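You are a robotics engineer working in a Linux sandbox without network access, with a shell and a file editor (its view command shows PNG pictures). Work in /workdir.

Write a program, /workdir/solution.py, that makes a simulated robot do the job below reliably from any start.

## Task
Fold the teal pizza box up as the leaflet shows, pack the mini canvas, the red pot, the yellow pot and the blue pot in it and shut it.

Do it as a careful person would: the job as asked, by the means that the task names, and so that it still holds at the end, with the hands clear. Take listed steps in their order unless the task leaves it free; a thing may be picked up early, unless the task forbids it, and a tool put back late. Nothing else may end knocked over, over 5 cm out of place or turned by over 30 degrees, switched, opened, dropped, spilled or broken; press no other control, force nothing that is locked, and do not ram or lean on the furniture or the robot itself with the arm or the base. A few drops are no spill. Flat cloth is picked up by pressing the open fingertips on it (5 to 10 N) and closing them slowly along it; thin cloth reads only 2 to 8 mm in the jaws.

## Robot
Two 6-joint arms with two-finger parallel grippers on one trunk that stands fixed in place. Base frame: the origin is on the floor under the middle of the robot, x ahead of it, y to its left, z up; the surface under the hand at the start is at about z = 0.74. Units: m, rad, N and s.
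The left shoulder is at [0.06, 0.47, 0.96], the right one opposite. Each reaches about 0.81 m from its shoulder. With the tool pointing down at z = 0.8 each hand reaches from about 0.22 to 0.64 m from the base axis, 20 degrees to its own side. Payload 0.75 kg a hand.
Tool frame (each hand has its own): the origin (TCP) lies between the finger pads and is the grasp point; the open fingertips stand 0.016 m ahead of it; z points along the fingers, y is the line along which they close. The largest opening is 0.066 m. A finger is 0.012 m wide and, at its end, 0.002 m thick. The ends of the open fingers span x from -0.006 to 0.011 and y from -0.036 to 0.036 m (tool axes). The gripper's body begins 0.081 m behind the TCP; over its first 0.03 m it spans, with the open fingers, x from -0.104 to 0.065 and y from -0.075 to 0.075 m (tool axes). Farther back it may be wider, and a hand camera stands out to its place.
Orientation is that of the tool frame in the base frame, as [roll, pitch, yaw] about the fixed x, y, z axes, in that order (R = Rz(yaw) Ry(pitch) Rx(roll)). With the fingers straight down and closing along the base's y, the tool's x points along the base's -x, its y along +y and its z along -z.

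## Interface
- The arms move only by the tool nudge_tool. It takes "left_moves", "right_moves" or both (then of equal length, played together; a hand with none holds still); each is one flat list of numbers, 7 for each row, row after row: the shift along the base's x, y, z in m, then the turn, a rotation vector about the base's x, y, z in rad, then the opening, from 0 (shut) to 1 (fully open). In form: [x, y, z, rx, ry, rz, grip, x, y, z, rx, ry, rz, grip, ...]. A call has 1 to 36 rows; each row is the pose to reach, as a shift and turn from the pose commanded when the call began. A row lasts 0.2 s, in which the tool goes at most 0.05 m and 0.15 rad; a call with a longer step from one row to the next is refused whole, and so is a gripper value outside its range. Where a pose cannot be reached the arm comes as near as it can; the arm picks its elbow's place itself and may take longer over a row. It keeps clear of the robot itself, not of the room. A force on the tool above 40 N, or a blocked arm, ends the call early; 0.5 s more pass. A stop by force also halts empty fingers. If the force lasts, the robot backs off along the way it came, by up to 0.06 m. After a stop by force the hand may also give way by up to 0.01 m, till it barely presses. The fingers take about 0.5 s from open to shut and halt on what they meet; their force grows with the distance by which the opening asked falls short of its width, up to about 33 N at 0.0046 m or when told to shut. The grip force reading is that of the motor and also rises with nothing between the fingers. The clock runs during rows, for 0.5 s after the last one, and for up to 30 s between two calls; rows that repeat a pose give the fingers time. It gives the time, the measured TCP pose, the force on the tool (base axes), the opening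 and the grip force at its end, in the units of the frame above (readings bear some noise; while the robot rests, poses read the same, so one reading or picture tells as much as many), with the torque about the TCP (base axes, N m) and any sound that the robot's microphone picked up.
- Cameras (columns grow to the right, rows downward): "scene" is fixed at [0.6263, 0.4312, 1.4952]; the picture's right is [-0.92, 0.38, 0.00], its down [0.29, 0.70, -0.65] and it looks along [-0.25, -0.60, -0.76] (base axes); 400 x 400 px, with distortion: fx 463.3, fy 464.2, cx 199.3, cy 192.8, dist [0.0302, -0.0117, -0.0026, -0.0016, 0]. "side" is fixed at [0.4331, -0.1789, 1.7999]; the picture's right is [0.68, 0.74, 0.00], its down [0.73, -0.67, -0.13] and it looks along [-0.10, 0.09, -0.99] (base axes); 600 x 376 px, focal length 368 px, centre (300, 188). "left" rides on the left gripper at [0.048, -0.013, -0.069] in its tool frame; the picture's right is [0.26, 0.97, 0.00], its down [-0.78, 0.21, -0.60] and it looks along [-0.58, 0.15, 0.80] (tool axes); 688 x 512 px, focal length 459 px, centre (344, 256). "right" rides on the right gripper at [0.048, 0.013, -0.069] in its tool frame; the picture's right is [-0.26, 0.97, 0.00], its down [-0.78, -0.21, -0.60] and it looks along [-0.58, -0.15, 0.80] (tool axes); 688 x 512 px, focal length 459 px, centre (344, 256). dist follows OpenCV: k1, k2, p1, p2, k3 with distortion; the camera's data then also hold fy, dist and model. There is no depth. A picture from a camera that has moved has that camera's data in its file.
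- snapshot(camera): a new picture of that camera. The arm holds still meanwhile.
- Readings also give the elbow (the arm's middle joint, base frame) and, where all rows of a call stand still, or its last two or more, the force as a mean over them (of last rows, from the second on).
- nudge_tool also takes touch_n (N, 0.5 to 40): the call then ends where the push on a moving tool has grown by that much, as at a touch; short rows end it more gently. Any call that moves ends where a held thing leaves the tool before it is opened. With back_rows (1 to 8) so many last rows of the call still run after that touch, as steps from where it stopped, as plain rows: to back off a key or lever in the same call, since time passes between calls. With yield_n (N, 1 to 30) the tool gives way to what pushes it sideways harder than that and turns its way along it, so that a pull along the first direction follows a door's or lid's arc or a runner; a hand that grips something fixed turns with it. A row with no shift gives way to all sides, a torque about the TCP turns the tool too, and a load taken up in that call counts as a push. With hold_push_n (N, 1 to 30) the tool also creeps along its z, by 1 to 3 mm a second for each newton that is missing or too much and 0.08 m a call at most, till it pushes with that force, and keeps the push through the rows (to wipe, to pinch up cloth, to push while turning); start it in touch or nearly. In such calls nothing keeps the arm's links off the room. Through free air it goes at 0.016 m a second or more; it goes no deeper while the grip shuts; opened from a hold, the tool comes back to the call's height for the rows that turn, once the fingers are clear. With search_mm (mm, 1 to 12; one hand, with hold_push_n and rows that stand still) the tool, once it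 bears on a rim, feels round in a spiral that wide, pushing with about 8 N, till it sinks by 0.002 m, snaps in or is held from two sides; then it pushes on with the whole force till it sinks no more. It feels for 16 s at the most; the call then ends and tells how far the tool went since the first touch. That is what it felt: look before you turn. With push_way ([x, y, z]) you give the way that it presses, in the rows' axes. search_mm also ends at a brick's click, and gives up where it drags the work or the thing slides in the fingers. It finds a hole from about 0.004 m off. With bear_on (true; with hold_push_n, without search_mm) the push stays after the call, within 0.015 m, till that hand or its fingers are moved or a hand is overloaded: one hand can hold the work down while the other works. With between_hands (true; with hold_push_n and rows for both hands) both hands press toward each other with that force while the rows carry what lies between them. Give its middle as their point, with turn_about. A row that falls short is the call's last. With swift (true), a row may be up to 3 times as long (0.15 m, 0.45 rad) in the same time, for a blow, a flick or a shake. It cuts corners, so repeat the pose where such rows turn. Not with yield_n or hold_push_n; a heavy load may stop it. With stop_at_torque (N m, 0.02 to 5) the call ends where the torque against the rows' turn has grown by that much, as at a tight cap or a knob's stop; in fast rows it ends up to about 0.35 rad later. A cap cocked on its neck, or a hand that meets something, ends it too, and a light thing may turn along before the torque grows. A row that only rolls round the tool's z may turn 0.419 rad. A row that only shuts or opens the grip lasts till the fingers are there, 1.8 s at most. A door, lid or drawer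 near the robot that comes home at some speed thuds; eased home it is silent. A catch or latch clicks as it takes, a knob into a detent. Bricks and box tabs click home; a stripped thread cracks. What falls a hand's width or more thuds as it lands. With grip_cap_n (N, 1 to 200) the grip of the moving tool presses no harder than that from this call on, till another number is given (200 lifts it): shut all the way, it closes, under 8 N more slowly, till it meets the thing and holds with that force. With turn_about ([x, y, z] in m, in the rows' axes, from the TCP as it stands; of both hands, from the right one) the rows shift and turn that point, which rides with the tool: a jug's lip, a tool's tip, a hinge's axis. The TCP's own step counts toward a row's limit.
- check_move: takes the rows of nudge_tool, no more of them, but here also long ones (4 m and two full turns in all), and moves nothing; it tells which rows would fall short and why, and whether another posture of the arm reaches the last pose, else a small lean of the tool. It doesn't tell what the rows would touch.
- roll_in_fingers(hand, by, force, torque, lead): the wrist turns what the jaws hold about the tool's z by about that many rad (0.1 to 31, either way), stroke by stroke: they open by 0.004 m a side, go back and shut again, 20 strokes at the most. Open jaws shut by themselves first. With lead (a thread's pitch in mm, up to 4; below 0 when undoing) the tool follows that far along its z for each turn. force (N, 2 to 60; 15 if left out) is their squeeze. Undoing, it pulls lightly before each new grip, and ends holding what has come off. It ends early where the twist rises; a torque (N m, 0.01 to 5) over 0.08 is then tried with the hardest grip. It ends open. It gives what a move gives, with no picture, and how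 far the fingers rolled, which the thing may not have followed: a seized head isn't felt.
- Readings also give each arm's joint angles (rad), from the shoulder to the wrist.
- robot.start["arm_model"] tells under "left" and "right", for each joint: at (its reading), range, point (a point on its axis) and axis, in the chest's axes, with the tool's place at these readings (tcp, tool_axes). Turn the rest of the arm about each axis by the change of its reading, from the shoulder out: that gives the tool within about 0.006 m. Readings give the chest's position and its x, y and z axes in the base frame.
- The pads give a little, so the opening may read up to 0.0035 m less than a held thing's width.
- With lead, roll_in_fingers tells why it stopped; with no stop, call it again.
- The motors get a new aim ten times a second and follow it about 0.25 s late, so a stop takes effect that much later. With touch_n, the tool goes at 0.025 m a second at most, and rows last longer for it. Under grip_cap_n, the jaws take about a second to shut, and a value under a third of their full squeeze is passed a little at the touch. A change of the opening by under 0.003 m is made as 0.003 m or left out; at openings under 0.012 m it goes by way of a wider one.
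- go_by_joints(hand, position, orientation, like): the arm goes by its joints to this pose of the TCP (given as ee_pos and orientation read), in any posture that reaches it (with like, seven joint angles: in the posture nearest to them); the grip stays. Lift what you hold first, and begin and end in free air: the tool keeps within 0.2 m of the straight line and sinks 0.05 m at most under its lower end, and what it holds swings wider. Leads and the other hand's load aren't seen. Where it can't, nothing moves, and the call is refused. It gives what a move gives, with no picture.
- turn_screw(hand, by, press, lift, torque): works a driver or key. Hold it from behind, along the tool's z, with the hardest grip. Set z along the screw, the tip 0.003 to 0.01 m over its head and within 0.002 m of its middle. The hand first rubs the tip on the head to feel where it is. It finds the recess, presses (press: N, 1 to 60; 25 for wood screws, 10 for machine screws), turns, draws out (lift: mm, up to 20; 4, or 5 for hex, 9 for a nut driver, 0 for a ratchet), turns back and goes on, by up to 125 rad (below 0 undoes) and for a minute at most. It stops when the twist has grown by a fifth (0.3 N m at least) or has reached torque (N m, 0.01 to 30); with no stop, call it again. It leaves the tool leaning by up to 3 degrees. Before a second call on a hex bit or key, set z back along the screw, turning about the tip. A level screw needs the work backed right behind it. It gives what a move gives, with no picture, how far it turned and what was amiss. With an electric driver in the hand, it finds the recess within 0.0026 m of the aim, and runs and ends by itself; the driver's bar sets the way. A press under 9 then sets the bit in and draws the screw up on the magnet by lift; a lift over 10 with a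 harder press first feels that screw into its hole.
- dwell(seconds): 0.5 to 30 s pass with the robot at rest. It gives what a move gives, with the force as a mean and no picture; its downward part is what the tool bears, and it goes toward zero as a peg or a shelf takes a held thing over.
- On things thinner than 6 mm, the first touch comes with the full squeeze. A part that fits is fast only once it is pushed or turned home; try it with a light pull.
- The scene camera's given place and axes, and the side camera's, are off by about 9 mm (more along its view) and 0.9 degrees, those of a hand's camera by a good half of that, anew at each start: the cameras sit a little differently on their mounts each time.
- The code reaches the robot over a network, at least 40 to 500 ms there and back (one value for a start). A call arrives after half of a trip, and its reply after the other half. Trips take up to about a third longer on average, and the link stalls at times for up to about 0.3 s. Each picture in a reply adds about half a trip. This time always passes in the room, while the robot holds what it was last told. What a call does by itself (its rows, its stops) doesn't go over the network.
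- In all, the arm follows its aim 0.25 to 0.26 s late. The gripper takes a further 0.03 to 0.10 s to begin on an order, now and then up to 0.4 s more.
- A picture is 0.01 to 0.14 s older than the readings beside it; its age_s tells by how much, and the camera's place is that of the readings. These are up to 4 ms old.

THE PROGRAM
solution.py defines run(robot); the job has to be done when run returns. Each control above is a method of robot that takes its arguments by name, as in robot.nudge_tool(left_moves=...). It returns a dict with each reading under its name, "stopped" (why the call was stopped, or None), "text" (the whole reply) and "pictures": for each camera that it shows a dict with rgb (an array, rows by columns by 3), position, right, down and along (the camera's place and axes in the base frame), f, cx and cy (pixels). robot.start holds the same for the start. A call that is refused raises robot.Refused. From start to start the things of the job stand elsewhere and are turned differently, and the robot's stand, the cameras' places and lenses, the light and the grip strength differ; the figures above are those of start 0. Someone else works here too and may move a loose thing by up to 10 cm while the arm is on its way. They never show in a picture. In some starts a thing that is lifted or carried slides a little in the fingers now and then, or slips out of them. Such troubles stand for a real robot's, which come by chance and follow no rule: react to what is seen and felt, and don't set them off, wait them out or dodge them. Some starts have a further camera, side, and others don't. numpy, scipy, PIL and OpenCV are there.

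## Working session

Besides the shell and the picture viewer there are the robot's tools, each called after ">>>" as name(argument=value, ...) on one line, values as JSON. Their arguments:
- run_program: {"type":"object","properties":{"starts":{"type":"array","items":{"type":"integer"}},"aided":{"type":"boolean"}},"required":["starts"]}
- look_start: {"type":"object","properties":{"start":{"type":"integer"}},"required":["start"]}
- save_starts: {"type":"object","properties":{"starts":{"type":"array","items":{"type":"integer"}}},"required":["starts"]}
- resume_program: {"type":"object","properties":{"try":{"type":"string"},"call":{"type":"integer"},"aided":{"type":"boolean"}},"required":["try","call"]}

Start 0 reads:
clock: 0.0
left_ee_pos: [0.3395, 0.0945, 0.9726]
left_orientation: [3.124, -0.014, 3.138]
left_wrist_force: [-0.9, -0.5, -0.3]
left_torque: [0.0, -0.01, -0.01]
left_opening: 0.0659
left_finger_force: 0.0
left_joint angles: [0.93, 0.412, 0.0, 1.288, 0.002, 1.464, 0.925]
left_elbow: [0.1651, 0.3299, 1.2109]
right_ee_pos: [0.4687, -0.2917, 0.9643]
right_orientation: [-3.135, -0.019, -3.14]
right_wrist_force: [-0.4, -0.2, 0.7]
right_torque: [-0.03, 0.02, 0.02]
right_opening: 0.0659
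right_finger_force: 0.0
right_joint angles: [0.41, 0.339, 0.0, 1.429, 0.002, 1.395, 0.407]
right_elbow: [0.2031, -0.4079, 1.2232]
chest position: [0.0, -0.0, 0.9602]
chest axes: [[1.0, 0.0, 0.0], [0.0, 1.0, 0.0], [0.0, 0.0, 1.0]]
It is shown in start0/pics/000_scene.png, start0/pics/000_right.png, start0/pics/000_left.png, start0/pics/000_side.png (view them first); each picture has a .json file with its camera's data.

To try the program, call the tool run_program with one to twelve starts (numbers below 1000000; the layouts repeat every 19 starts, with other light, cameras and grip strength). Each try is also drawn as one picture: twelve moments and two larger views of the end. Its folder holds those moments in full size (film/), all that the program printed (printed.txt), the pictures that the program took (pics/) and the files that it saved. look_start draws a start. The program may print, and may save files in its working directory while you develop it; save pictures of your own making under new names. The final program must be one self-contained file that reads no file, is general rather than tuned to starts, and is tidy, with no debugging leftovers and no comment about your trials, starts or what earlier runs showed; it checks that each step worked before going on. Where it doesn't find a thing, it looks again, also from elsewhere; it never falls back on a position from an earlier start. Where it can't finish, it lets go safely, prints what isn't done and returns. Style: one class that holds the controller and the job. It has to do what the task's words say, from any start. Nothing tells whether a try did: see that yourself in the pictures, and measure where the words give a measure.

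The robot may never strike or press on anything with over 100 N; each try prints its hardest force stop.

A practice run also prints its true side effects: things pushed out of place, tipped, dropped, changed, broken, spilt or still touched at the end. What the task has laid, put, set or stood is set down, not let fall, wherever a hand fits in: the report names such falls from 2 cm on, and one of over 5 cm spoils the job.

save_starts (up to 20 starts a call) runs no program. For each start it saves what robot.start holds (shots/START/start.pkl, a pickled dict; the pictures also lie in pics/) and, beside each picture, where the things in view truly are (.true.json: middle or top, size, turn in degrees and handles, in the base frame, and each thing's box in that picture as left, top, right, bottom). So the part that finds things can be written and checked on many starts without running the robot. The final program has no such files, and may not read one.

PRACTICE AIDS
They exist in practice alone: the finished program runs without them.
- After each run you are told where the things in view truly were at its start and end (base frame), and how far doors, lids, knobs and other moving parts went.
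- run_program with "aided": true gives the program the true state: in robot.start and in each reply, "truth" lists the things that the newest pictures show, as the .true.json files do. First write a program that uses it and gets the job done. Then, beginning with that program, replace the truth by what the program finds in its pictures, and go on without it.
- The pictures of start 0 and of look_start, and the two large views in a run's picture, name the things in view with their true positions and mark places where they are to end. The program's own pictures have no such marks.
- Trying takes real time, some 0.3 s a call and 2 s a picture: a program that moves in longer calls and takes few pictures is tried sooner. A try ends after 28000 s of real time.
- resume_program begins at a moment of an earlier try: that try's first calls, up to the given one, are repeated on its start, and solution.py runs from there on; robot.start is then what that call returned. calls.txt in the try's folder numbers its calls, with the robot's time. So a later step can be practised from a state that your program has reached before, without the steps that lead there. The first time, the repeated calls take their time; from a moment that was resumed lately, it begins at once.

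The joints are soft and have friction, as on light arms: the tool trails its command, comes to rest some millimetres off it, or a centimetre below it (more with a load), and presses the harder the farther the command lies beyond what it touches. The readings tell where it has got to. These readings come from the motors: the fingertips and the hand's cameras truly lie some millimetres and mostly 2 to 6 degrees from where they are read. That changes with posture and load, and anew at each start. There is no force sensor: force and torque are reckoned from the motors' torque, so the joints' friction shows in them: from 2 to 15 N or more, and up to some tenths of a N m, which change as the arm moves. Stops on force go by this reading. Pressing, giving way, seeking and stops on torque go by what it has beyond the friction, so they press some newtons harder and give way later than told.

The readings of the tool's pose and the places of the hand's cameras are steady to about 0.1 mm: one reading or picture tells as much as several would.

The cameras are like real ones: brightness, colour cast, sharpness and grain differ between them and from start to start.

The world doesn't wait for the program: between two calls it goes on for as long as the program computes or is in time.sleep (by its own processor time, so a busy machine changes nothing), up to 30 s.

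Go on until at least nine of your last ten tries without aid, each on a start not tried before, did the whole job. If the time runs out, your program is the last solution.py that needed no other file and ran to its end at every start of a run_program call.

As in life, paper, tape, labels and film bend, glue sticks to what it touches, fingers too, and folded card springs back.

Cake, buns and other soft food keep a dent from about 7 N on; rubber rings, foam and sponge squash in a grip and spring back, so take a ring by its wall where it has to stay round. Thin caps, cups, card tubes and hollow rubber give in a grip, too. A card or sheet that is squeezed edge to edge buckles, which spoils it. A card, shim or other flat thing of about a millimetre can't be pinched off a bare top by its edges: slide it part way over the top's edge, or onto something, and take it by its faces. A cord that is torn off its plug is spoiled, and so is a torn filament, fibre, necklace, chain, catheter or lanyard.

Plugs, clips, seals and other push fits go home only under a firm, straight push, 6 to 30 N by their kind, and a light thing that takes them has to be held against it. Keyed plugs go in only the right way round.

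```bash
cd /workdir; ls -laR . | head -60; cat start0/pics/*.json; nproc; free -g; python3 --version
```

```text
.:
total 16
drwxr-xr-x  4 agent agent 4096 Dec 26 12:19 .
drwxr-xr-x 22 root  root  4096 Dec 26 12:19 ..
drwxr-xr-x  2 agent agent 4096 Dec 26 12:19 pics
drwxr-xr-x  3 agent agent 4096 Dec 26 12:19 start0

./pics:
total 8
drwxr-xr-x 2 agent agent 4096 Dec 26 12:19 .
drwxr-xr-x 4 agent agent 4096 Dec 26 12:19 ..

./start0:
total 12
drwxr-xr-x 3 agent agent 4096 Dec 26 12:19 .
drwxr-xr-x 4 agent agent 4096 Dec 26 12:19 ..
drwxr-xr-x 2 agent agent 4096 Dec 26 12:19 pics

./start0/pics:
total 1464
drwxr-xr-x 2 agent agent   4096 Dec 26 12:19 .
drwxr-xr-x 3 agent agent   4096 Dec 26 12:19 ..
-rw-r--r-- 1 agent agent    197 Jan  1  1970 000_left.json
-rw-r--r-- 1 agent agent 409980 Jan  1  1970 000_left.png
-rw-r--r-- 1 agent agent    199 Jan  1  1970 000_right.json
-rw-r--r-- 1 agent agent 390139 Jan  1  1970 000_right.png
-rw-r--r-- 1 agent agent    278 Jan  1  1970 000_scene.json
-rw-r--r-- 1 agent agent 289033 Jan  1  1970 000_scene.png
-rw-r--r-- 1 agent agent    197 Jan  1  1970 000_side.json
-rw-r--r-- 1 agent agent 375411 Jan  1  1970 000_side.png
{"position": [0.2924, 0.0812, 1.0425], "right": [-0.2523, 0.9674, 0.0207], "down": [0.7847, 0.1921, 0.5894], "along": [0.5661, 0.165, -0.8076], "f": 458.8, "cx": 344.0, "cy": 256.0, "age_s": 0.019}{"position": [0.4218, -0.2782, 1.0358], "right": [0.2532, 0.9674, -0.0108], "down": [0.7882, -0.1998, 0.582], "along": [0.5609, -0.1559, -0.8131], "f": 458.8, "cx": 344.0, "cy": 256.0, "age_s": 0.02}{"position": [0.6263, 0.4312, 1.4952], "right": [-0.9239, 0.3827, 0.0], "down": [0.2919, 0.7048, -0.6466], "along": [-0.2475, -0.5974, -0.7628], "f": 463.3, "cx": 199.3, "cy": 192.8, "fy": 464.2, "dist": [0.0302, -0.0117, -0.0026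, -0.0016, 0], "model": "radial", "age_s": 0.076}{"position": [0.4331, -0.1789, 1.7999], "right": [0.6779, 0.7352, 0.0], "down": [0.7288, -0.672, -0.1314], "along": [-0.0966, 0.0891, -0.9913], "f": 368.2, "cx": 300.0, "cy": 188.0, "age_s": 0.054}2
               total        used        free      shared  buff/cache   available
Mem:               3           0           3           0           0           3
Swap:              0           0           0
Python 3.13.15
```

View /workdir/start0/pics/000_scene.png

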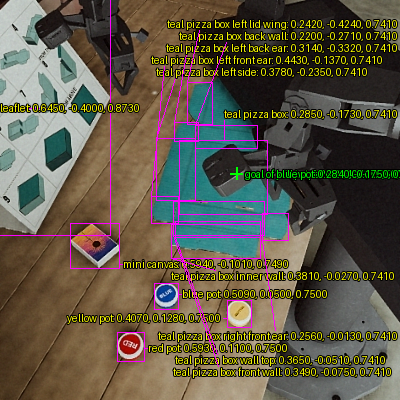

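View /workdir/start0/pics/000_right.png

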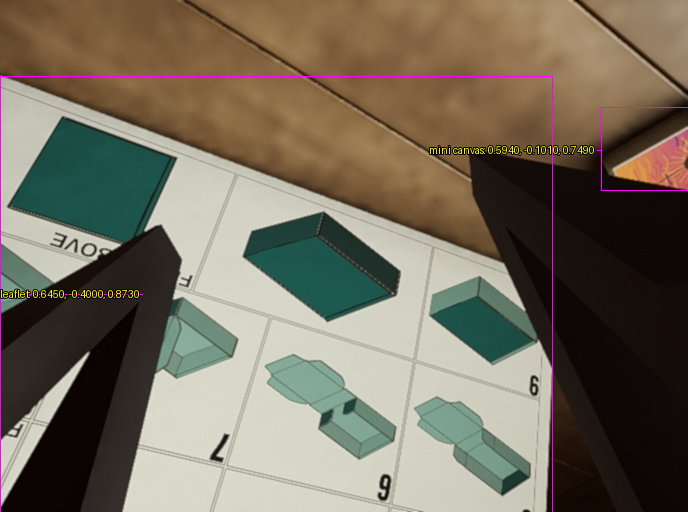

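View /workdir/start0/pics/000_left.png

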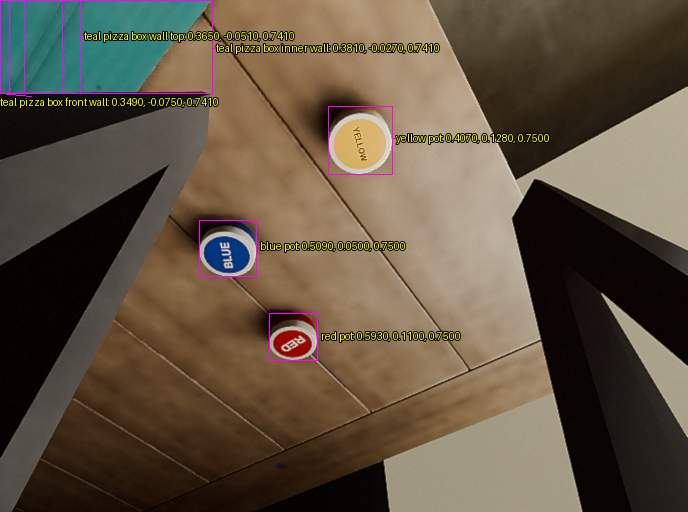

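View /workdir/start0/pics/000_side.png

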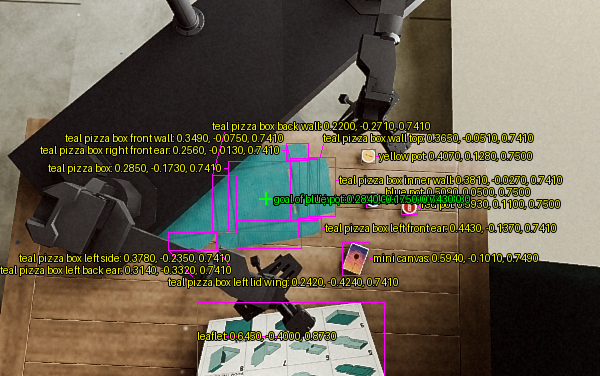

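>>> save_starts(starts=[0,1,2,3,4,5,6,7,8,9,10,11,12,13,14,15,16,17,18])

```text
shots/0: start.pkl, pics/000_scene.true.json, pics/000_right.true.json, pics/000_left.true.json, pics/000_side.true.json
shots/1: start.pkl, pics/000_scene.true.json, pics/000_right.true.json, pics/000_left.true.json, pics/000_side.true.json
shots/2: start.pkl, pics/000_scene.true.json, pics/000_right.true.json, pics/000_left.true.json, pics/000_side.true.json
shots/3: start.pkl, pics/000_scene.true.json, pics/000_right.true.json, pics/000_left.true.json, pics/000_side.true.json
shots/4: start.pkl, pics/000_scene.true.json, pics/000_right.true.json, pics/000_left.true.json, pics/000_side.true.json
shots/5: start.pkl, pics/000_scene.true.json, pics/000_right.true.json, pics/000_left.true.json, pics/000_side.true.json
shots/6: start.pkl, pics/000_scene.true.json, pics/000_right.true.json, pics/000_left.true.json, pics/000_side.true.json
shots/7: start.pkl, pics/000_scene.true.json, pics/000_right.true.json, pics/000_left.true.json, pics/000_side.true.json
shots/8: start.pkl, pics/000_scene.true.json, pics/000_right.true.json, pics/000_left.true.json, pics/000_side.true.json
shots/9: start.pkl, pics/000_scene.true.json, pics/000_right.true.json, pics/000_left.true.json, pics/000_side.true.json
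shots/10: start.pkl, pics/000_scene.true.json, pics/000_right.true.json, pics/000_left.true.json, pics/000_side.true.json
shots/11: start.pkl, pics/000_scene.true.json, pics/000_right.true.json, pics/000_left.true.json, pics/000_side.true.json
shots/12: start.pkl, pics/000_scene.true.json, pics/000_right.true.json, pics/000_left.true.json, pics/000_side.true.json
shots/13: start.pkl, pics/000_scene.true.json, pics/000_right.true.json, pics/000_left.true.json, pics/000_side.true.json
shots/14: start.pkl, pics/000_scene.true.json, pics/000_right.true.json, pics/000_left.true.json, pics/000_side.true.json
shots/15: start.pkl, pics/000_scene.true.json, pics/000_right.true.json, pics/000_left.true.json, pics/000_side.true.json
shots/16: start.pkl, pics/000_scene.true.json, pics/000_right.true.json, pics/000_left.true.json, pics/000_side.true.json
shots/17: start.pkl, pics/000_scene.true.json, pics/000_right.true.json, pics/000_left.true.json, pics/000_side.true.json
shots/18: start.pkl, pics/000_scene.true.json, pics/000_right.true.json, pics/000_left.true.json, pics/000_side.true.json
```

```bash
cd /workdir; ls -R shots/0; cat shots/0/pics/000_side.true.json; echo; python3 -c "
import pickle
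d=pickle.load(open('shots/0/start.pkl','rb'))
for k,v in d.items():
    if k=='pictures':
        for c,p in v.items(): print(c,{a:(b.shape if a=='rgb' else b) for a,b in p.items()})
    else: print(k,repr(v))
"; pip list 2>/dev/null
```

```text
shots/0:
pics
start.pkl

shots/0/pics:
000_left.json
000_left.png
000_left.true.json
000_right.json
000_right.png
000_right.true.json
000_scene.json
000_scene.png
000_scene.true.json
000_side.json
000_side.png
000_side.true.json
{"time_s": 0.0, "things": [{"name": "teal pizza box", "centre": [0.285, -0.173, 0.741], "size": [0.173, 0.183, 0.003], "yaw": 147.0, "tilt": 0, "foot_top_z": [0.74, 0.743], "box": [228, 161, 299, 231]}, {"name": "mini canvas", "centre": [0.594, -0.101, 0.749], "size": [0.052, 0.076, 0.018], "yaw": 26.0, "tilt": 0, "foot_top_z": [0.74, 0.758], "box": [342, 242, 369, 275]}, {"name": "teal pizza box inside", "top": [0.284, -0.175, 0.743], "size": [0.146, 0.146], "yaw": 147.0}, {"name": "red pot", "centre": [0.593, 0.11, 0.75], "size": [0.041, 0.041, 0.02], "yaw": -42.0, "tilt": 0, "foot_top_z": [0.74, 0.76], "box": [401, 200, 417, 214]}, {"name": "yellow pot", "centre": [0.407, 0.128, 0.75], "size": [0.041, 0.041, 0.02], "yaw": 27.0, "tilt": 0, "foot_top_z": [0.74, 0.76], "box": [361, 149, 375, 163]}, {"name": "blue pot", "centre": [0.509, 0.05, 0.75], "size": [0.041, 0.041, 0.02], "yaw": -168.0, "tilt": 0, "foot_top_z": [0.74, 0.76], "box": [366, 193, 381, 207]}, {"name": "leaflet", "centre": [0.645, -0.4, 0.873], "size": [0.42, 0.193, 0.265], "yaw": -126.0, "tilt": 0, "foot_top_z": [0.74, 1.005], "box": [197, 302, 384, 376]}, {"name": "teal pizza box left side", "centre": [0.378, -0.235, 0.741], "moves": "turns", "axis": [-0.55, -0.84, 0.0], "pivot": [0.357, -0.221, 0.741], "now": 0.0, "shut_open": [90.0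, 0.0], "box": [237, 220, 301, 248]}, {"name": "teal pizza box inner wall", "centre": [0.381, -0.027, 0.741], "handles": [[0.39, -0.013, 0.741]], "moves": "turns", "axis": [0.84, -0.55, 0.0], "pivot": [0.367, -0.048, 0.741], "now": 0.0, "shut_open": [90.0, 0.0], "box": [309, 157, 335, 216]}, {"name": "teal pizza box right front ear", "centre": [0.256, -0.013, 0.741], "handles": [[0.272, 0.003, 0.741]], "moves": "turns", "axis": [0.84, -0.55, 0.0], "pivot": [0.239, -0.037, 0.741], "now": -0.0, "shut_open": [90.0, 0.0], "box": [286, 143, 308, 160]}, {"name": "teal pizza box left front ear", "centre": [0.443, -0.137, 0.741], "handles": [[0.447, -0.112, 0.741]], "moves": "turns", "axis": [0.84, -0.55, 0.0], "pivot": [0.427, -0.161, 0.741], "now": -0.0, "shut_open": [90.0, 0.0], "box": [298, 218, 321, 237]}, {"name": "teal pizza box left back ear", "centre": [0.314, -0.332, 0.741], "handles": [[0.293, -0.345, 0.741]], "moves": "turns", "axis": [-0.84, 0.55, 0.0], "pivot": [0.33, -0.309, 0.741], "now": 0.0, "shut_open": [90.0, 0.0], "box": [217, 231, 239, 249]}, {"name": "teal pizza box wall top", "centre": [0.365, -0.051, 0.741], "moves": "turns", "axis": [0.84, -0.55, 0.0], "pivot": [0.363, -0.054, 0.741], "now": -0.0, "shut_open": [90.0, 0.0], "box": [307, 159, 319, 216]}, {"name": "teal pizza box front wall", "centre": [0.349, -0.075, 0.741], "moves": "turns", "axis": [0.84, -0.55, 0.0], "pivot": [0.335, -0.097, 0.741], "now": -0.0, "shut_open": [90.0, 0.0], "box": [290, 158, 317, 220]}, {"name": "teal pizza box back wall", "centre": [0.22, -0.271, 0.741], "moves": "turns", "axis": [-0.84, 0.55, 0.0], "pivot": [0.234, -0.25, 0.741], "now": -0.0, "shut_open": [90.0, 0.0], "box": [212, 175, 236, 233]}, {"name": "teal pizza box left lid wing", "centre": [0.242, -0.424, 0.741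], "handles": [[0.248, -0.442, 0.741]], "moves": "turns", "axis": [-0.55, -0.84, 0.0], "pivot": [0.227, -0.41, 0.741], "now": 0.0, "shut_open": [90.0, 0.0], "box": [168, 232, 216, 250]}]}
stopped None
text 'clock: 0.0\nleft_ee_pos: [0.3395, 0.0945, 0.9726]\nleft_orientation: [3.124, -0.014, 3.138]\nleft_wrist_force: [-0.9, -0.5, -0.3]\nleft_torque: [0.0, -0.01, -0.01]\nleft_opening: 0.0659\nleft_finger_force: 0.0\nleft_joint angles: [0.93, 0.412, 0.0, 1.288, 0.002, 1.464, 0.925]\nleft_elbow: [0.1651, 0.3299, 1.2109]\nright_ee_pos: [0.4687, -0.2917, 0.9643]\nright_orientation: [-3.135, -0.019, -3.14]\nright_wrist_force: [-0.4, -0.2, 0.7]\nright_torque: [-0.03, 0.02, 0.02]\nright_opening: 0.0659\nright_finger_force: 0.0\nright_joint angles: [0.41, 0.339, 0.0, 1.429, 0.002, 1.395, 0.407]\nright_elbow: [0.2031, -0.4079, 1.2232]\nchest position: [0.0, -0.0, 0.9602]\nchest axes: [[1.0, 0.0, 0.0], [0.0, 1.0, 0.0], [0.0, 0.0, 1.0]]'
clock 0.0
left_ee_pos [0.3395, 0.0945, 0.9726]
left_orientation [3.124, -0.014, 3.138]
left_wrist_force [-0.9, -0.5, -0.3]
left_torque [0.0, -0.01, -0.01]
left_opening 0.0659
left_finger_force 0.0
left_joint angles [0.93, 0.412, 0.0, 1.288, 0.002, 1.464, 0.925]
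left_elbow [0.1651, 0.3299, 1.2109]
right_ee_pos [0.4687, -0.2917, 0.9643]
right_orientation [-3.135, -0.019, -3.14]
right_wrist_force [-0.4, -0.2, 0.7]
right_torque [-0.03, 0.02, 0.02]
right_opening 0.0659
right_finger_force 0.0
right_joint angles [0.41, 0.339, 0.0, 1.429, 0.002, 1.395, 0.407]
right_elbow [0.2031, -0.4079, 1.2232]
chest position [0.0, -0.0, 0.9602]
chest axes [[1.0, 0.0, 0.0], [0.0, 1.0, 0.0], [0.0, 0.0, 1.0]]
scene {'position': array([0.6263, 0.4312, 1.4952]), 'right': array([-0.9239,  0.3827,  0.    ]), 'down': array([ 0.2919,  0.7048, -0.6466]), 'along': array([-0.2475, -0.5974, -0.7628]), 'f': 463.3, 'cx': 199.3, 'cy': 192.8, 'fy': 464.2, 'dist': array([ 0.0302, -0.0117, -0.0026, -0.0016,  0.    ]), 'model': 'radial', 'age_s': 0.076, 'rgb': (400, 400, 3)}
right {'position': array([ 0.4218, -0.2782,  1.0358]), 'right': array([ 0.2532,  0.9674, -0.0108]), 'down': array([ 0.7882, -0.1998,  0.582 ]), 'along': array([ 0.5609, -0.1559, -0.8131]), 'f': 458.8, 'cx': 344.0, 'cy': 256.0, 'age_s': 0.02, 'rgb': (512, 688, 3)}
left {'position': array([0.2924, 0.0812, 1.0425]), 'right': array([-0.2523,  0.9674,  0.0207]), 'down': array([0.7847, 0.1921, 0.5894]), 'along': array([ 0.5661,  0.165 , -0.8076]), 'f': 458.8, 'cx': 344.0, 'cy': 256.0, 'age_s': 0.019, 'rgb': (512, 688, 3)}
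side {'position': array([ 0.4331, -0.1789,  1.7999]), 'right': array([0.6779, 0.7352, 0.    ]), 'down': array([ 0.7288, -0.672 , -0.1314]), 'along': array([-0.0966,  0.0891, -0.9913]), 'f': 368.2, 'cx': 300.0, 'cy': 188.0, 'age_s': 0.054, 'rgb': (376, 600, 3)}
arm_model {'left': {'at': [0.92991, 0.4126, 0.0, 1.28735, 0.0014, 1.46346, 0.92468], 'range': [[-3.05433, 3.05433], [-1.81514, 1.22173], [0.0, 0.0], [0.03491, 3.10669], [-3.05433, 3.05433], [-1.8326, 2.19911], [-3.05433, 3.05433]], 'point': [[0.06, 0.47, -0.048], [0.06, 0.47, 0.0], [0.06, 0.47, 0.0], [0.1645, 0.3298, 0.2509], [0.2831, 0.1709, 0.2252], [0.3424, 0.0914, 0.2123], [0.3409, 0.0931, 0.1076]], 'axis': [[0.0, 0.0, -1.0], [0.8016, 0.5978, 0.0], [0.0, 0.0, 0.0], [0.8016, 0.5978, 0.0], [-0.5929, 0.7949, 0.1289], [0.8015, 0.598, -0.0014], [0.0143, -0.0168, 0.9998]], 'slides': [False, False, False, False, False, False, False], 'tcp': [0.3396, 0.0947, 0.0126], 'tool_axes': [[-0.9999, 0.0042, 0.0135], [0.0045, 0.9999, 0.0167], [-0.0135, 0.0168, -0.9998]]}, 'right': {'at': [0.4105, 0.33894, 0.0, 1.42995, 0.00227, 1.39434, 0.40719], 'range': [[-3.05433, 3.05433], [-1.81514, 1.22173], [0.0, 0.0], [0.03491, 3.10669], [-3.05433, 3.05433], [-1.8326, 2.19911], [-3.05433, 3.05433]], 'point': [[0.06, -0.47, -0.0481], [0.06, -0.47, 0.0], [0.06, -0.47, 0.0], [0.203, -0.4078, 0.2631], [0.3828, -0.3295, 0.2238], [0.4727, -0.2904, 0.2041], [0.4705, -0.2911, 0.0994]], 'axis': [[0.0, 0.0, 1.0], [-0.3991, 0.9169, 0.0], [0.0, 0.0, 0.0], [-0.3991, 0.9169, 0.0], [0.899, 0.3913, -0.1968], [-0.3987, 0.9171, 0.0023], [-0.0208, -0.0066, -0.9998]], 'slides': [False, False, False, False, False, False, False], 'tcp': [0.4686, -0.2917, 0.0044], 'tool_axes': [[-0.9998, -0.002, 0.02], [-0.0022, 1.0, -0.0065], [-0.02, -0.0066, -0.9998]]}}
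```

```bash
cd /workdir; python3 -c "
import importlib
for m in 'numpy scipy PIL cv2 matplotlib mujoco sklearn skimage torch numba'.split():
    try:
        x=importlib.import_module(m); print(m,x.__version__)
    except Exception as e: print(m,'NO')
"
mkdir -p v; python3 -c "
import pickle,json,glob,cv2,numpy as np
ims=[];ims2=[]
for s in range(19):
    d=pickle.load(open(f'shots/{s}/start.pkl','rb'))
    T={}
    for f in glob.glob(f'shots/{s}/pics/*.true.json'):
        for t in json.load(open(f))['things']: T[t['name']]=t
    print(s,list(d['pictures']),d['left_ee_pos'],d['right_ee_pos'], d['chest position'], d['arm_model']['left']['point'][1])
    for k,t in T.items():
        if 'moves' not in t: print('    ',k,t.get('centre',t.get('top')),t['size'],t['yaw'])
    ims.append(d['pictures']['scene']['rgb']); 
    if 'side' in d['pictures']: ims2.append(d['pictures']['side']['rgb'])
print([i.shape for i in ims],[i.shape for i in ims2])
ims.append(ims[0]*0)
cv2.imwrite('v/a.png',np.vstack([np.hstack([cv2.resize(i,(400,400)) for i in ims[r*5:r*5+5]]) for r in range(4)])[...,::-1])
"
```

```text
numpy 2.3.5
scipy 1.16.1
PIL 12.3.0
cv2 4.12.0
matplotlib NO
mujoco 3.10.0
sklearn NO
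skimage NO
torch NO
numba NO
0 ['scene', 'right', 'left', 'side'] [0.3395, 0.0945, 0.9726] [0.4687, -0.2917, 0.9643] [0.0, -0.0, 0.9602] [0.06, 0.47, 0.0]
     teal pizza box [0.285, -0.173, 0.741] [0.173, 0.183, 0.003] 147.0
     mini canvas [0.594, -0.101, 0.749] [0.052, 0.076, 0.018] 26.0
     teal pizza box inside [0.284, -0.175, 0.743] [0.146, 0.146] 147.0
     red pot [0.593, 0.11, 0.75] [0.041, 0.041, 0.02] -42.0
     yellow pot [0.407, 0.128, 0.75] [0.041, 0.041, 0.02] 27.0
     blue pot [0.509, 0.05, 0.75] [0.041, 0.041, 0.02] -168.0
     leaflet [0.645, -0.4, 0.873] [0.42, 0.193, 0.265] -126.0
1 ['scene', 'right', 'left', 'side'] [0.4208, 0.3737, 1.0077] [0.2853, -0.0349, 1.0374] [0.0, 0.0, 0.9599] [0.06, 0.47, 0.0]
     teal pizza box [0.4, -0.052, 0.741] [0.173, 0.183, 0.003] -169.0
     mini canvas [0.441, 0.362, 0.749] [0.052, 0.076, 0.018] 84.0
     teal pizza box inside [0.4, -0.054, 0.743] [0.146, 0.146] -169.0
     red pot [0.559, 0.237, 0.75] [0.041, 0.041, 0.02] 165.0
     yellow pot [0.314, 0.322, 0.75] [0.041, 0.041, 0.02] -98.0
     blue pot [0.449, 0.219, 0.75] [0.041, 0.041, 0.02] -108.0
2 ['scene', 'right', 'left', 'side'] [0.3634, 0.2065, 0.982] [0.3404, -0.0873, 1.0137] [0.0, -0.0001, 0.9601] [0.06, 0.47, 0.0]
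     teal pizza box [0.31, -0.181, 0.741] [0.173, 0.183, 0.003] 157.0
     mini canvas [0.603, 0.239, 0.749] [0.052, 0.076, 0.018] -50.0
     teal pizza box inside [0.309, -0.182, 0.743] [0.146, 0.146] 157.0
     red pot [0.365, 0.129, 0.75] [0.041, 0.041, 0.02] 47.0
     yellow pot [0.526, 0.153, 0.75] [0.041, 0.041, 0.02] 160.0
     blue pot [0.455, 0.03, 0.75] [0.041, 0.041, 0.02] -26.0
3 ['scene', 'right', 'left', 'side'] [0.2772, 0.084, 1.0525] [0.37, -0.1918, 0.9957] [0.0, 0.0001, 0.9599] [0.06, 0.47, 0.0]
     teal pizza box [0.294, -0.192, 0.741] [0.173, 0.183, 0.003] 119.0
     mini canvas [0.527, 0.007, 0.749] [0.052, 0.076, 0.018] -178.0
     teal pizza box inside [0.293, -0.192, 0.743] [0.146, 0.146] 119.0
     red pot [0.323, 0.09, 0.75] [0.041, 0.041, 0.02] -92.0
     yellow pot [0.575, -0.098, 0.75] [0.041, 0.041, 0.02] 10.0
     blue pot [0.437, 0.189, 0.75] [0.041, 0.041, 0.02] 14.0
     leaflet [0.557, -0.502, 0.873] [0.42, 0.193, 0.265] -140.0
4 ['scene', 'right', 'left', 'side'] [0.3526, 0.2242, 1.0095] [0.2774, -0.0789, 1.0385] [-0.0, -0.0001, 0.9602] [0.06, 0.47, 0.0]
     teal pizza box [0.495, -0.113, 0.741] [0.173, 0.183, 0.003] 179.0
     mini canvas [0.603, 0.3, 0.749] [0.052, 0.076, 0.018] -88.0
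     teal pizza box inside [0.495, -0.115, 0.743] [0.146, 0.146] 179.0
     red pot [0.546, 0.208, 0.75] [0.041, 0.041, 0.02] 152.0
     yellow pot [0.446, 0.249, 0.75] [0.041, 0.041, 0.02] 116.0
     blue pot [0.395, 0.387, 0.75] [0.041, 0.041, 0.02] 5.0
5 ['scene', 'right', 'left', 'side'] [0.3673, 0.3777, 1.019] [0.2871, -0.0121, 1.053] [0.0001, -0.0002, 0.9599] [0.06, 0.47, 0.0]
     teal pizza box [0.48, -0.018, 0.741] [0.173, 0.183, 0.003] -160.0
     mini canvas [0.558, 0.223, 0.749] [0.052, 0.076, 0.018] -177.0
     teal pizza box inside [0.481, -0.019, 0.743] [0.146, 0.146] -160.0
     red pot [0.631, 0.282, 0.75] [0.041, 0.041, 0.02] 92.0
     yellow pot [0.459, 0.271, 0.75] [0.041, 0.041, 0.02] -7.0
     blue pot [0.39, 0.257, 0.75] [0.041, 0.041, 0.02] 52.0
6 ['scene', 'right', 'left', 'side'] [0.3293, 0.1288, 1.0533] [0.3221, -0.1449, 1.0334] [0.0, 0.0, 0.96] [0.06, 0.47, 0.0]
     teal pizza box [0.353, -0.101, 0.741] [0.173, 0.183, 0.003] 156.0
     mini canvas [0.607, 0.053, 0.749] [0.052, 0.076, 0.018] -36.0
     teal pizza box inside [0.352, -0.102, 0.743] [0.146, 0.146] 156.0
     red pot [0.4, 0.166, 0.75] [0.041, 0.041, 0.02] -153.0
     yellow pot [0.57, -0.175, 0.75] [0.041, 0.041, 0.02] 171.0
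     blue pot [0.603, 0.168, 0.75] [0.041, 0.041, 0.02] -156.0
7 ['scene', 'right', 'left', 'side'] [0.3396, 0.0987, 1.0038] [0.3425, -0.2386, 1.0542] [-0.0, -0.0002, 0.9599] [0.06, 0.47, 0.0]
     teal pizza box [0.433, -0.26, 0.741] [0.173, 0.183, 0.003] 114.0
     mini canvas [0.663, 0.163, 0.749] [0.052, 0.076, 0.018] -10.0
     teal pizza box inside [0.431, -0.261, 0.743] [0.146, 0.146] 114.0
     red pot [0.46, -0.036, 0.75] [0.041, 0.041, 0.02] -37.0
     yellow pot [0.548, -0.028, 0.75] [0.041, 0.041, 0.02] 134.0
     blue pot [0.361, -0.034, 0.75] [0.041, 0.041, 0.02] -38.0
8 ['scene', 'right', 'left', 'side'] [0.3823, 0.1675, 0.9695] [0.3043, -0.1808, 1.0645] [-0.0001, -0.0002, 0.9597] [0.06, 0.47, 0.0]
     teal pizza box [0.284, -0.119, 0.741] [0.173, 0.183, 0.003] 160.0
     mini canvas [0.531, 0.021, 0.749] [0.052, 0.076, 0.018] 134.0
     teal pizza box inside [0.284, -0.121, 0.743] [0.146, 0.146] 160.0
     red pot [0.41, 0.12, 0.75] [0.041, 0.041, 0.02] 120.0
     yellow pot [0.505, -0.145, 0.75] [0.041, 0.041, 0.02] -156.0
     blue pot [0.622, 0.143, 0.75] [0.041, 0.041, 0.02] 11.0
9 ['scene', 'right', 'left', 'side'] [0.3634, 0.335, 1.072] [0.2809, -0.0617, 0.944] [-0.0, 0.0001, 0.9601] [0.06, 0.47, 0.0]
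     teal pizza box [0.418, -0.09, 0.741] [0.173, 0.183, 0.003] -170.0
     mini canvas [0.349, 0.244, 0.749] [0.052, 0.076, 0.018] 107.0
     teal pizza box inside [0.418, -0.092, 0.743] [0.146, 0.146] -170.0
     red pot [0.358, 0.36, 0.75] [0.041, 0.041, 0.02] 20.0
     yellow pot [0.541, 0.223, 0.75] [0.041, 0.041, 0.02] 100.0
     blue pot [0.253, 0.263, 0.75] [0.041, 0.041, 0.02] -166.0
10 ['scene', 'right', 'left', 'side'] [0.3714, 0.1906, 0.9973] [0.2761, -0.0828, 1.0456] [-0.0001, -0.0001, 0.9599] [0.06, 0.47, 0.0]
     teal pizza box [0.311, -0.148, 0.741] [0.173, 0.183, 0.003] 113.0
     mini canvas [0.627, 0.188, 0.749] [0.052, 0.076, 0.018] -86.0
     teal pizza box inside [0.31, -0.149, 0.743] [0.146, 0.146] 113.0
     red pot [0.498, 0.257, 0.75] [0.041, 0.041, 0.02] -38.0
     yellow pot [0.311, 0.074, 0.75] [0.041, 0.041, 0.02] 130.0
     blue pot [0.467, 0.076, 0.75] [0.041, 0.041, 0.02] -54.0
11 ['scene', 'right', 'left', 'side'] [0.3522, 0.3157, 1.0201] [0.3472, -0.053, 0.9926] [-0.0001, -0.0001, 0.96] [0.06, 0.47, 0.0]
     teal pizza box [0.366, -0.043, 0.741] [0.173, 0.183, 0.003] -147.0
     mini canvas [0.396, 0.239, 0.749] [0.052, 0.076, 0.018] 176.0
     teal pizza box inside [0.367, -0.044, 0.743] [0.146, 0.146] -147.0
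     red pot [0.303, 0.223, 0.75] [0.041, 0.041, 0.02] 72.0
     yellow pot [0.517, 0.323, 0.75] [0.041, 0.041, 0.02] 91.0
     blue pot [0.569, 0.21, 0.75] [0.041, 0.041, 0.02] 164.0
12 ['scene', 'right', 'left', 'side'] [0.3379, 0.1023, 0.9785] [0.3899, -0.2197, 1.002] [0.0001, -0.0, 0.9601] [0.06, 0.47, 0.0]
     teal pizza box [0.329, -0.249, 0.741] [0.173, 0.183, 0.003] 99.0
     mini canvas [0.581, 0.079, 0.749] [0.052, 0.076, 0.018] -49.0
     teal pizza box inside [0.327, -0.25, 0.743] [0.146, 0.146] 99.0
     red pot [0.379, -0.024, 0.75] [0.041, 0.041, 0.02] -110.0
     yellow pot [0.585, -0.019, 0.75] [0.041, 0.041, 0.02] 31.0
     blue pot [0.485, -0.026, 0.75] [0.041, 0.041, 0.02] 149.0
13 ['scene', 'right', 'left', 'side'] [0.3663, 0.6652, 1.0511] [0.4678, -0.346, 1.0006] [0.0002, 0.0, 0.9599] [0.06, 0.47, 0.0]
     teal pizza box [0.341, -0.256, 0.741] [0.173, 0.183, 0.003] 145.0
     mini canvas [0.643, 0.084, 0.749] [0.052, 0.076, 0.018] 134.0
     teal pizza box inside [0.34, -0.257, 0.743] [0.146, 0.146] 145.0
     red pot [0.501, 0.175, 0.75] [0.041, 0.041, 0.02] -83.0
     yellow pot [0.508, -0.071, 0.75] [0.041, 0.041, 0.02] 121.0
     blue pot [0.55, -0.001, 0.75] [0.041, 0.041, 0.02] 14.0
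     leaflet [0.584, -0.426, 0.873] [0.42, 0.193, 0.265] -133.0
14 ['scene', 'right', 'left', 'side'] [0.3893, 0.3597, 0.9676] [0.3456, -0.064, 0.9827] [0.0, -0.0002, 0.9602] [0.06, 0.47, 0.0]
     teal pizza box [0.379, -0.131, 0.741] [0.173, 0.183, 0.003] 19.0
     mini canvas [0.456, 0.225, 0.749] [0.052, 0.076, 0.018] -20.0
     teal pizza box inside [0.378, -0.129, 0.743] [0.146, 0.146] 19.0
     red pot [0.549, 0.23, 0.75] [0.041, 0.041, 0.02] 43.0
     yellow pot [0.248, 0.323, 0.75] [0.041, 0.041, 0.02] 73.0
     blue pot [0.368, 0.413, 0.75] [0.041, 0.041, 0.02] -41.0
15 ['scene', 'right', 'left', 'side'] [0.342, 0.2408, 1.0726] [0.3483, -0.0424, 0.9756] [-0.0, 0.0, 0.9601] [0.06, 0.47, 0.0]
     teal pizza box [0.418, -0.084, 0.741] [0.173, 0.183, 0.003] -149.0
     mini canvas [0.358, 0.278, 0.749] [0.052, 0.076, 0.018] 108.0
     teal pizza box inside [0.418, -0.086, 0.743] [0.146, 0.146] -149.0
     red pot [0.536, 0.221, 0.75] [0.041, 0.041, 0.02] 100.0
     yellow pot [0.606, 0.325, 0.75] [0.041, 0.041, 0.02] 141.0
     blue pot [0.448, 0.252, 0.75] [0.041, 0.041, 0.02] 18.0
16 ['scene', 'right', 'left', 'side'] [0.276, 0.0883, 1.0595] [0.359, -0.2134, 1.0301] [0.0002, -0.0001, 0.96] [0.06, 0.47, 0.0]
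     teal pizza box [0.351, -0.183, 0.741] [0.173, 0.183, 0.003] 171.0
     mini canvas [0.61, 0.157, 0.749] [0.052, 0.076, 0.018] -81.0
     teal pizza box inside [0.351, -0.185, 0.743] [0.146, 0.146] 171.0
     red pot [0.446, 0.144, 0.75] [0.041, 0.041, 0.02] -176.0
     yellow pot [0.581, 0.01, 0.75] [0.041, 0.041, 0.02] -164.0
     blue pot [0.569, -0.136, 0.75] [0.041, 0.041, 0.02] 5.0
17 ['scene', 'right', 'left', 'side'] [0.3903, 0.4262, 0.9681] [0.2865, -0.0269, 1.0369] [0.0001, 0.0001, 0.96] [0.06, 0.47, 0.0]
     teal pizza box [0.408, -0.032, 0.741] [0.173, 0.183, 0.003] 177.0
     mini canvas [0.551, 0.341, 0.749] [0.052, 0.076, 0.018] -136.0
     teal pizza box inside [0.408, -0.034, 0.743] [0.146, 0.146] 177.0
     red pot [0.433, 0.311, 0.75] [0.041, 0.041, 0.02] -96.0
     yellow pot [0.379, 0.222, 0.75] [0.041, 0.041, 0.02] -60.0
     blue pot [0.285, 0.218, 0.75] [0.041, 0.041, 0.02] -122.0
18 ['scene', 'right', 'left', 'side'] [0.4212, 0.3969, 1.0118] [0.2858, -0.0306, 1.013] [0.0, -0.0002, 0.9601] [0.06, 0.47, 0.0]
     teal pizza box [0.505, -0.002, 0.741] [0.173, 0.183, 0.003] -173.0
     mini canvas [0.342, 0.317, 0.749] [0.052, 0.076, 0.018] -88.0
     teal pizza box inside [0.505, -0.004, 0.743] [0.146, 0.146] -173.0
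     red pot [0.538, 0.286, 0.75] [0.041, 0.041, 0.02] -21.0
     yellow pot [0.465, 0.304, 0.75] [0.041, 0.041, 0.02] 8.0
     blue pot [0.352, 0.211, 0.75] [0.041, 0.041, 0.02] 123.0
[(400, 400, 3), (400, 400, 3), (400, 400, 3), (400, 400, 3), (400, 400, 3), (400, 400, 3), (400, 400, 3), (400, 400, 3), (400, 400, 3), (400, 400, 3), (400, 400, 3), (400, 400, 3), (400, 400, 3), (400, 400, 3), (400, 400, 3), (400, 400, 3), (400, 400, 3), (400, 400, 3), (400, 400, 3)] [(376, 600, 3), (376, 600, 3), (376, 600, 3), (376, 600, 3), (376, 600, 3), (376, 600, 3), (376, 600, 3), (376, 600, 3), (376, 600, 3), (376, 600, 3), (376, 600, 3), (376, 600, 3), (376, 600, 3), (376, 600, 3), (376, 600, 3), (376, 600, 3), (376, 600, 3), (376, 600, 3), (376, 600, 3)]
```

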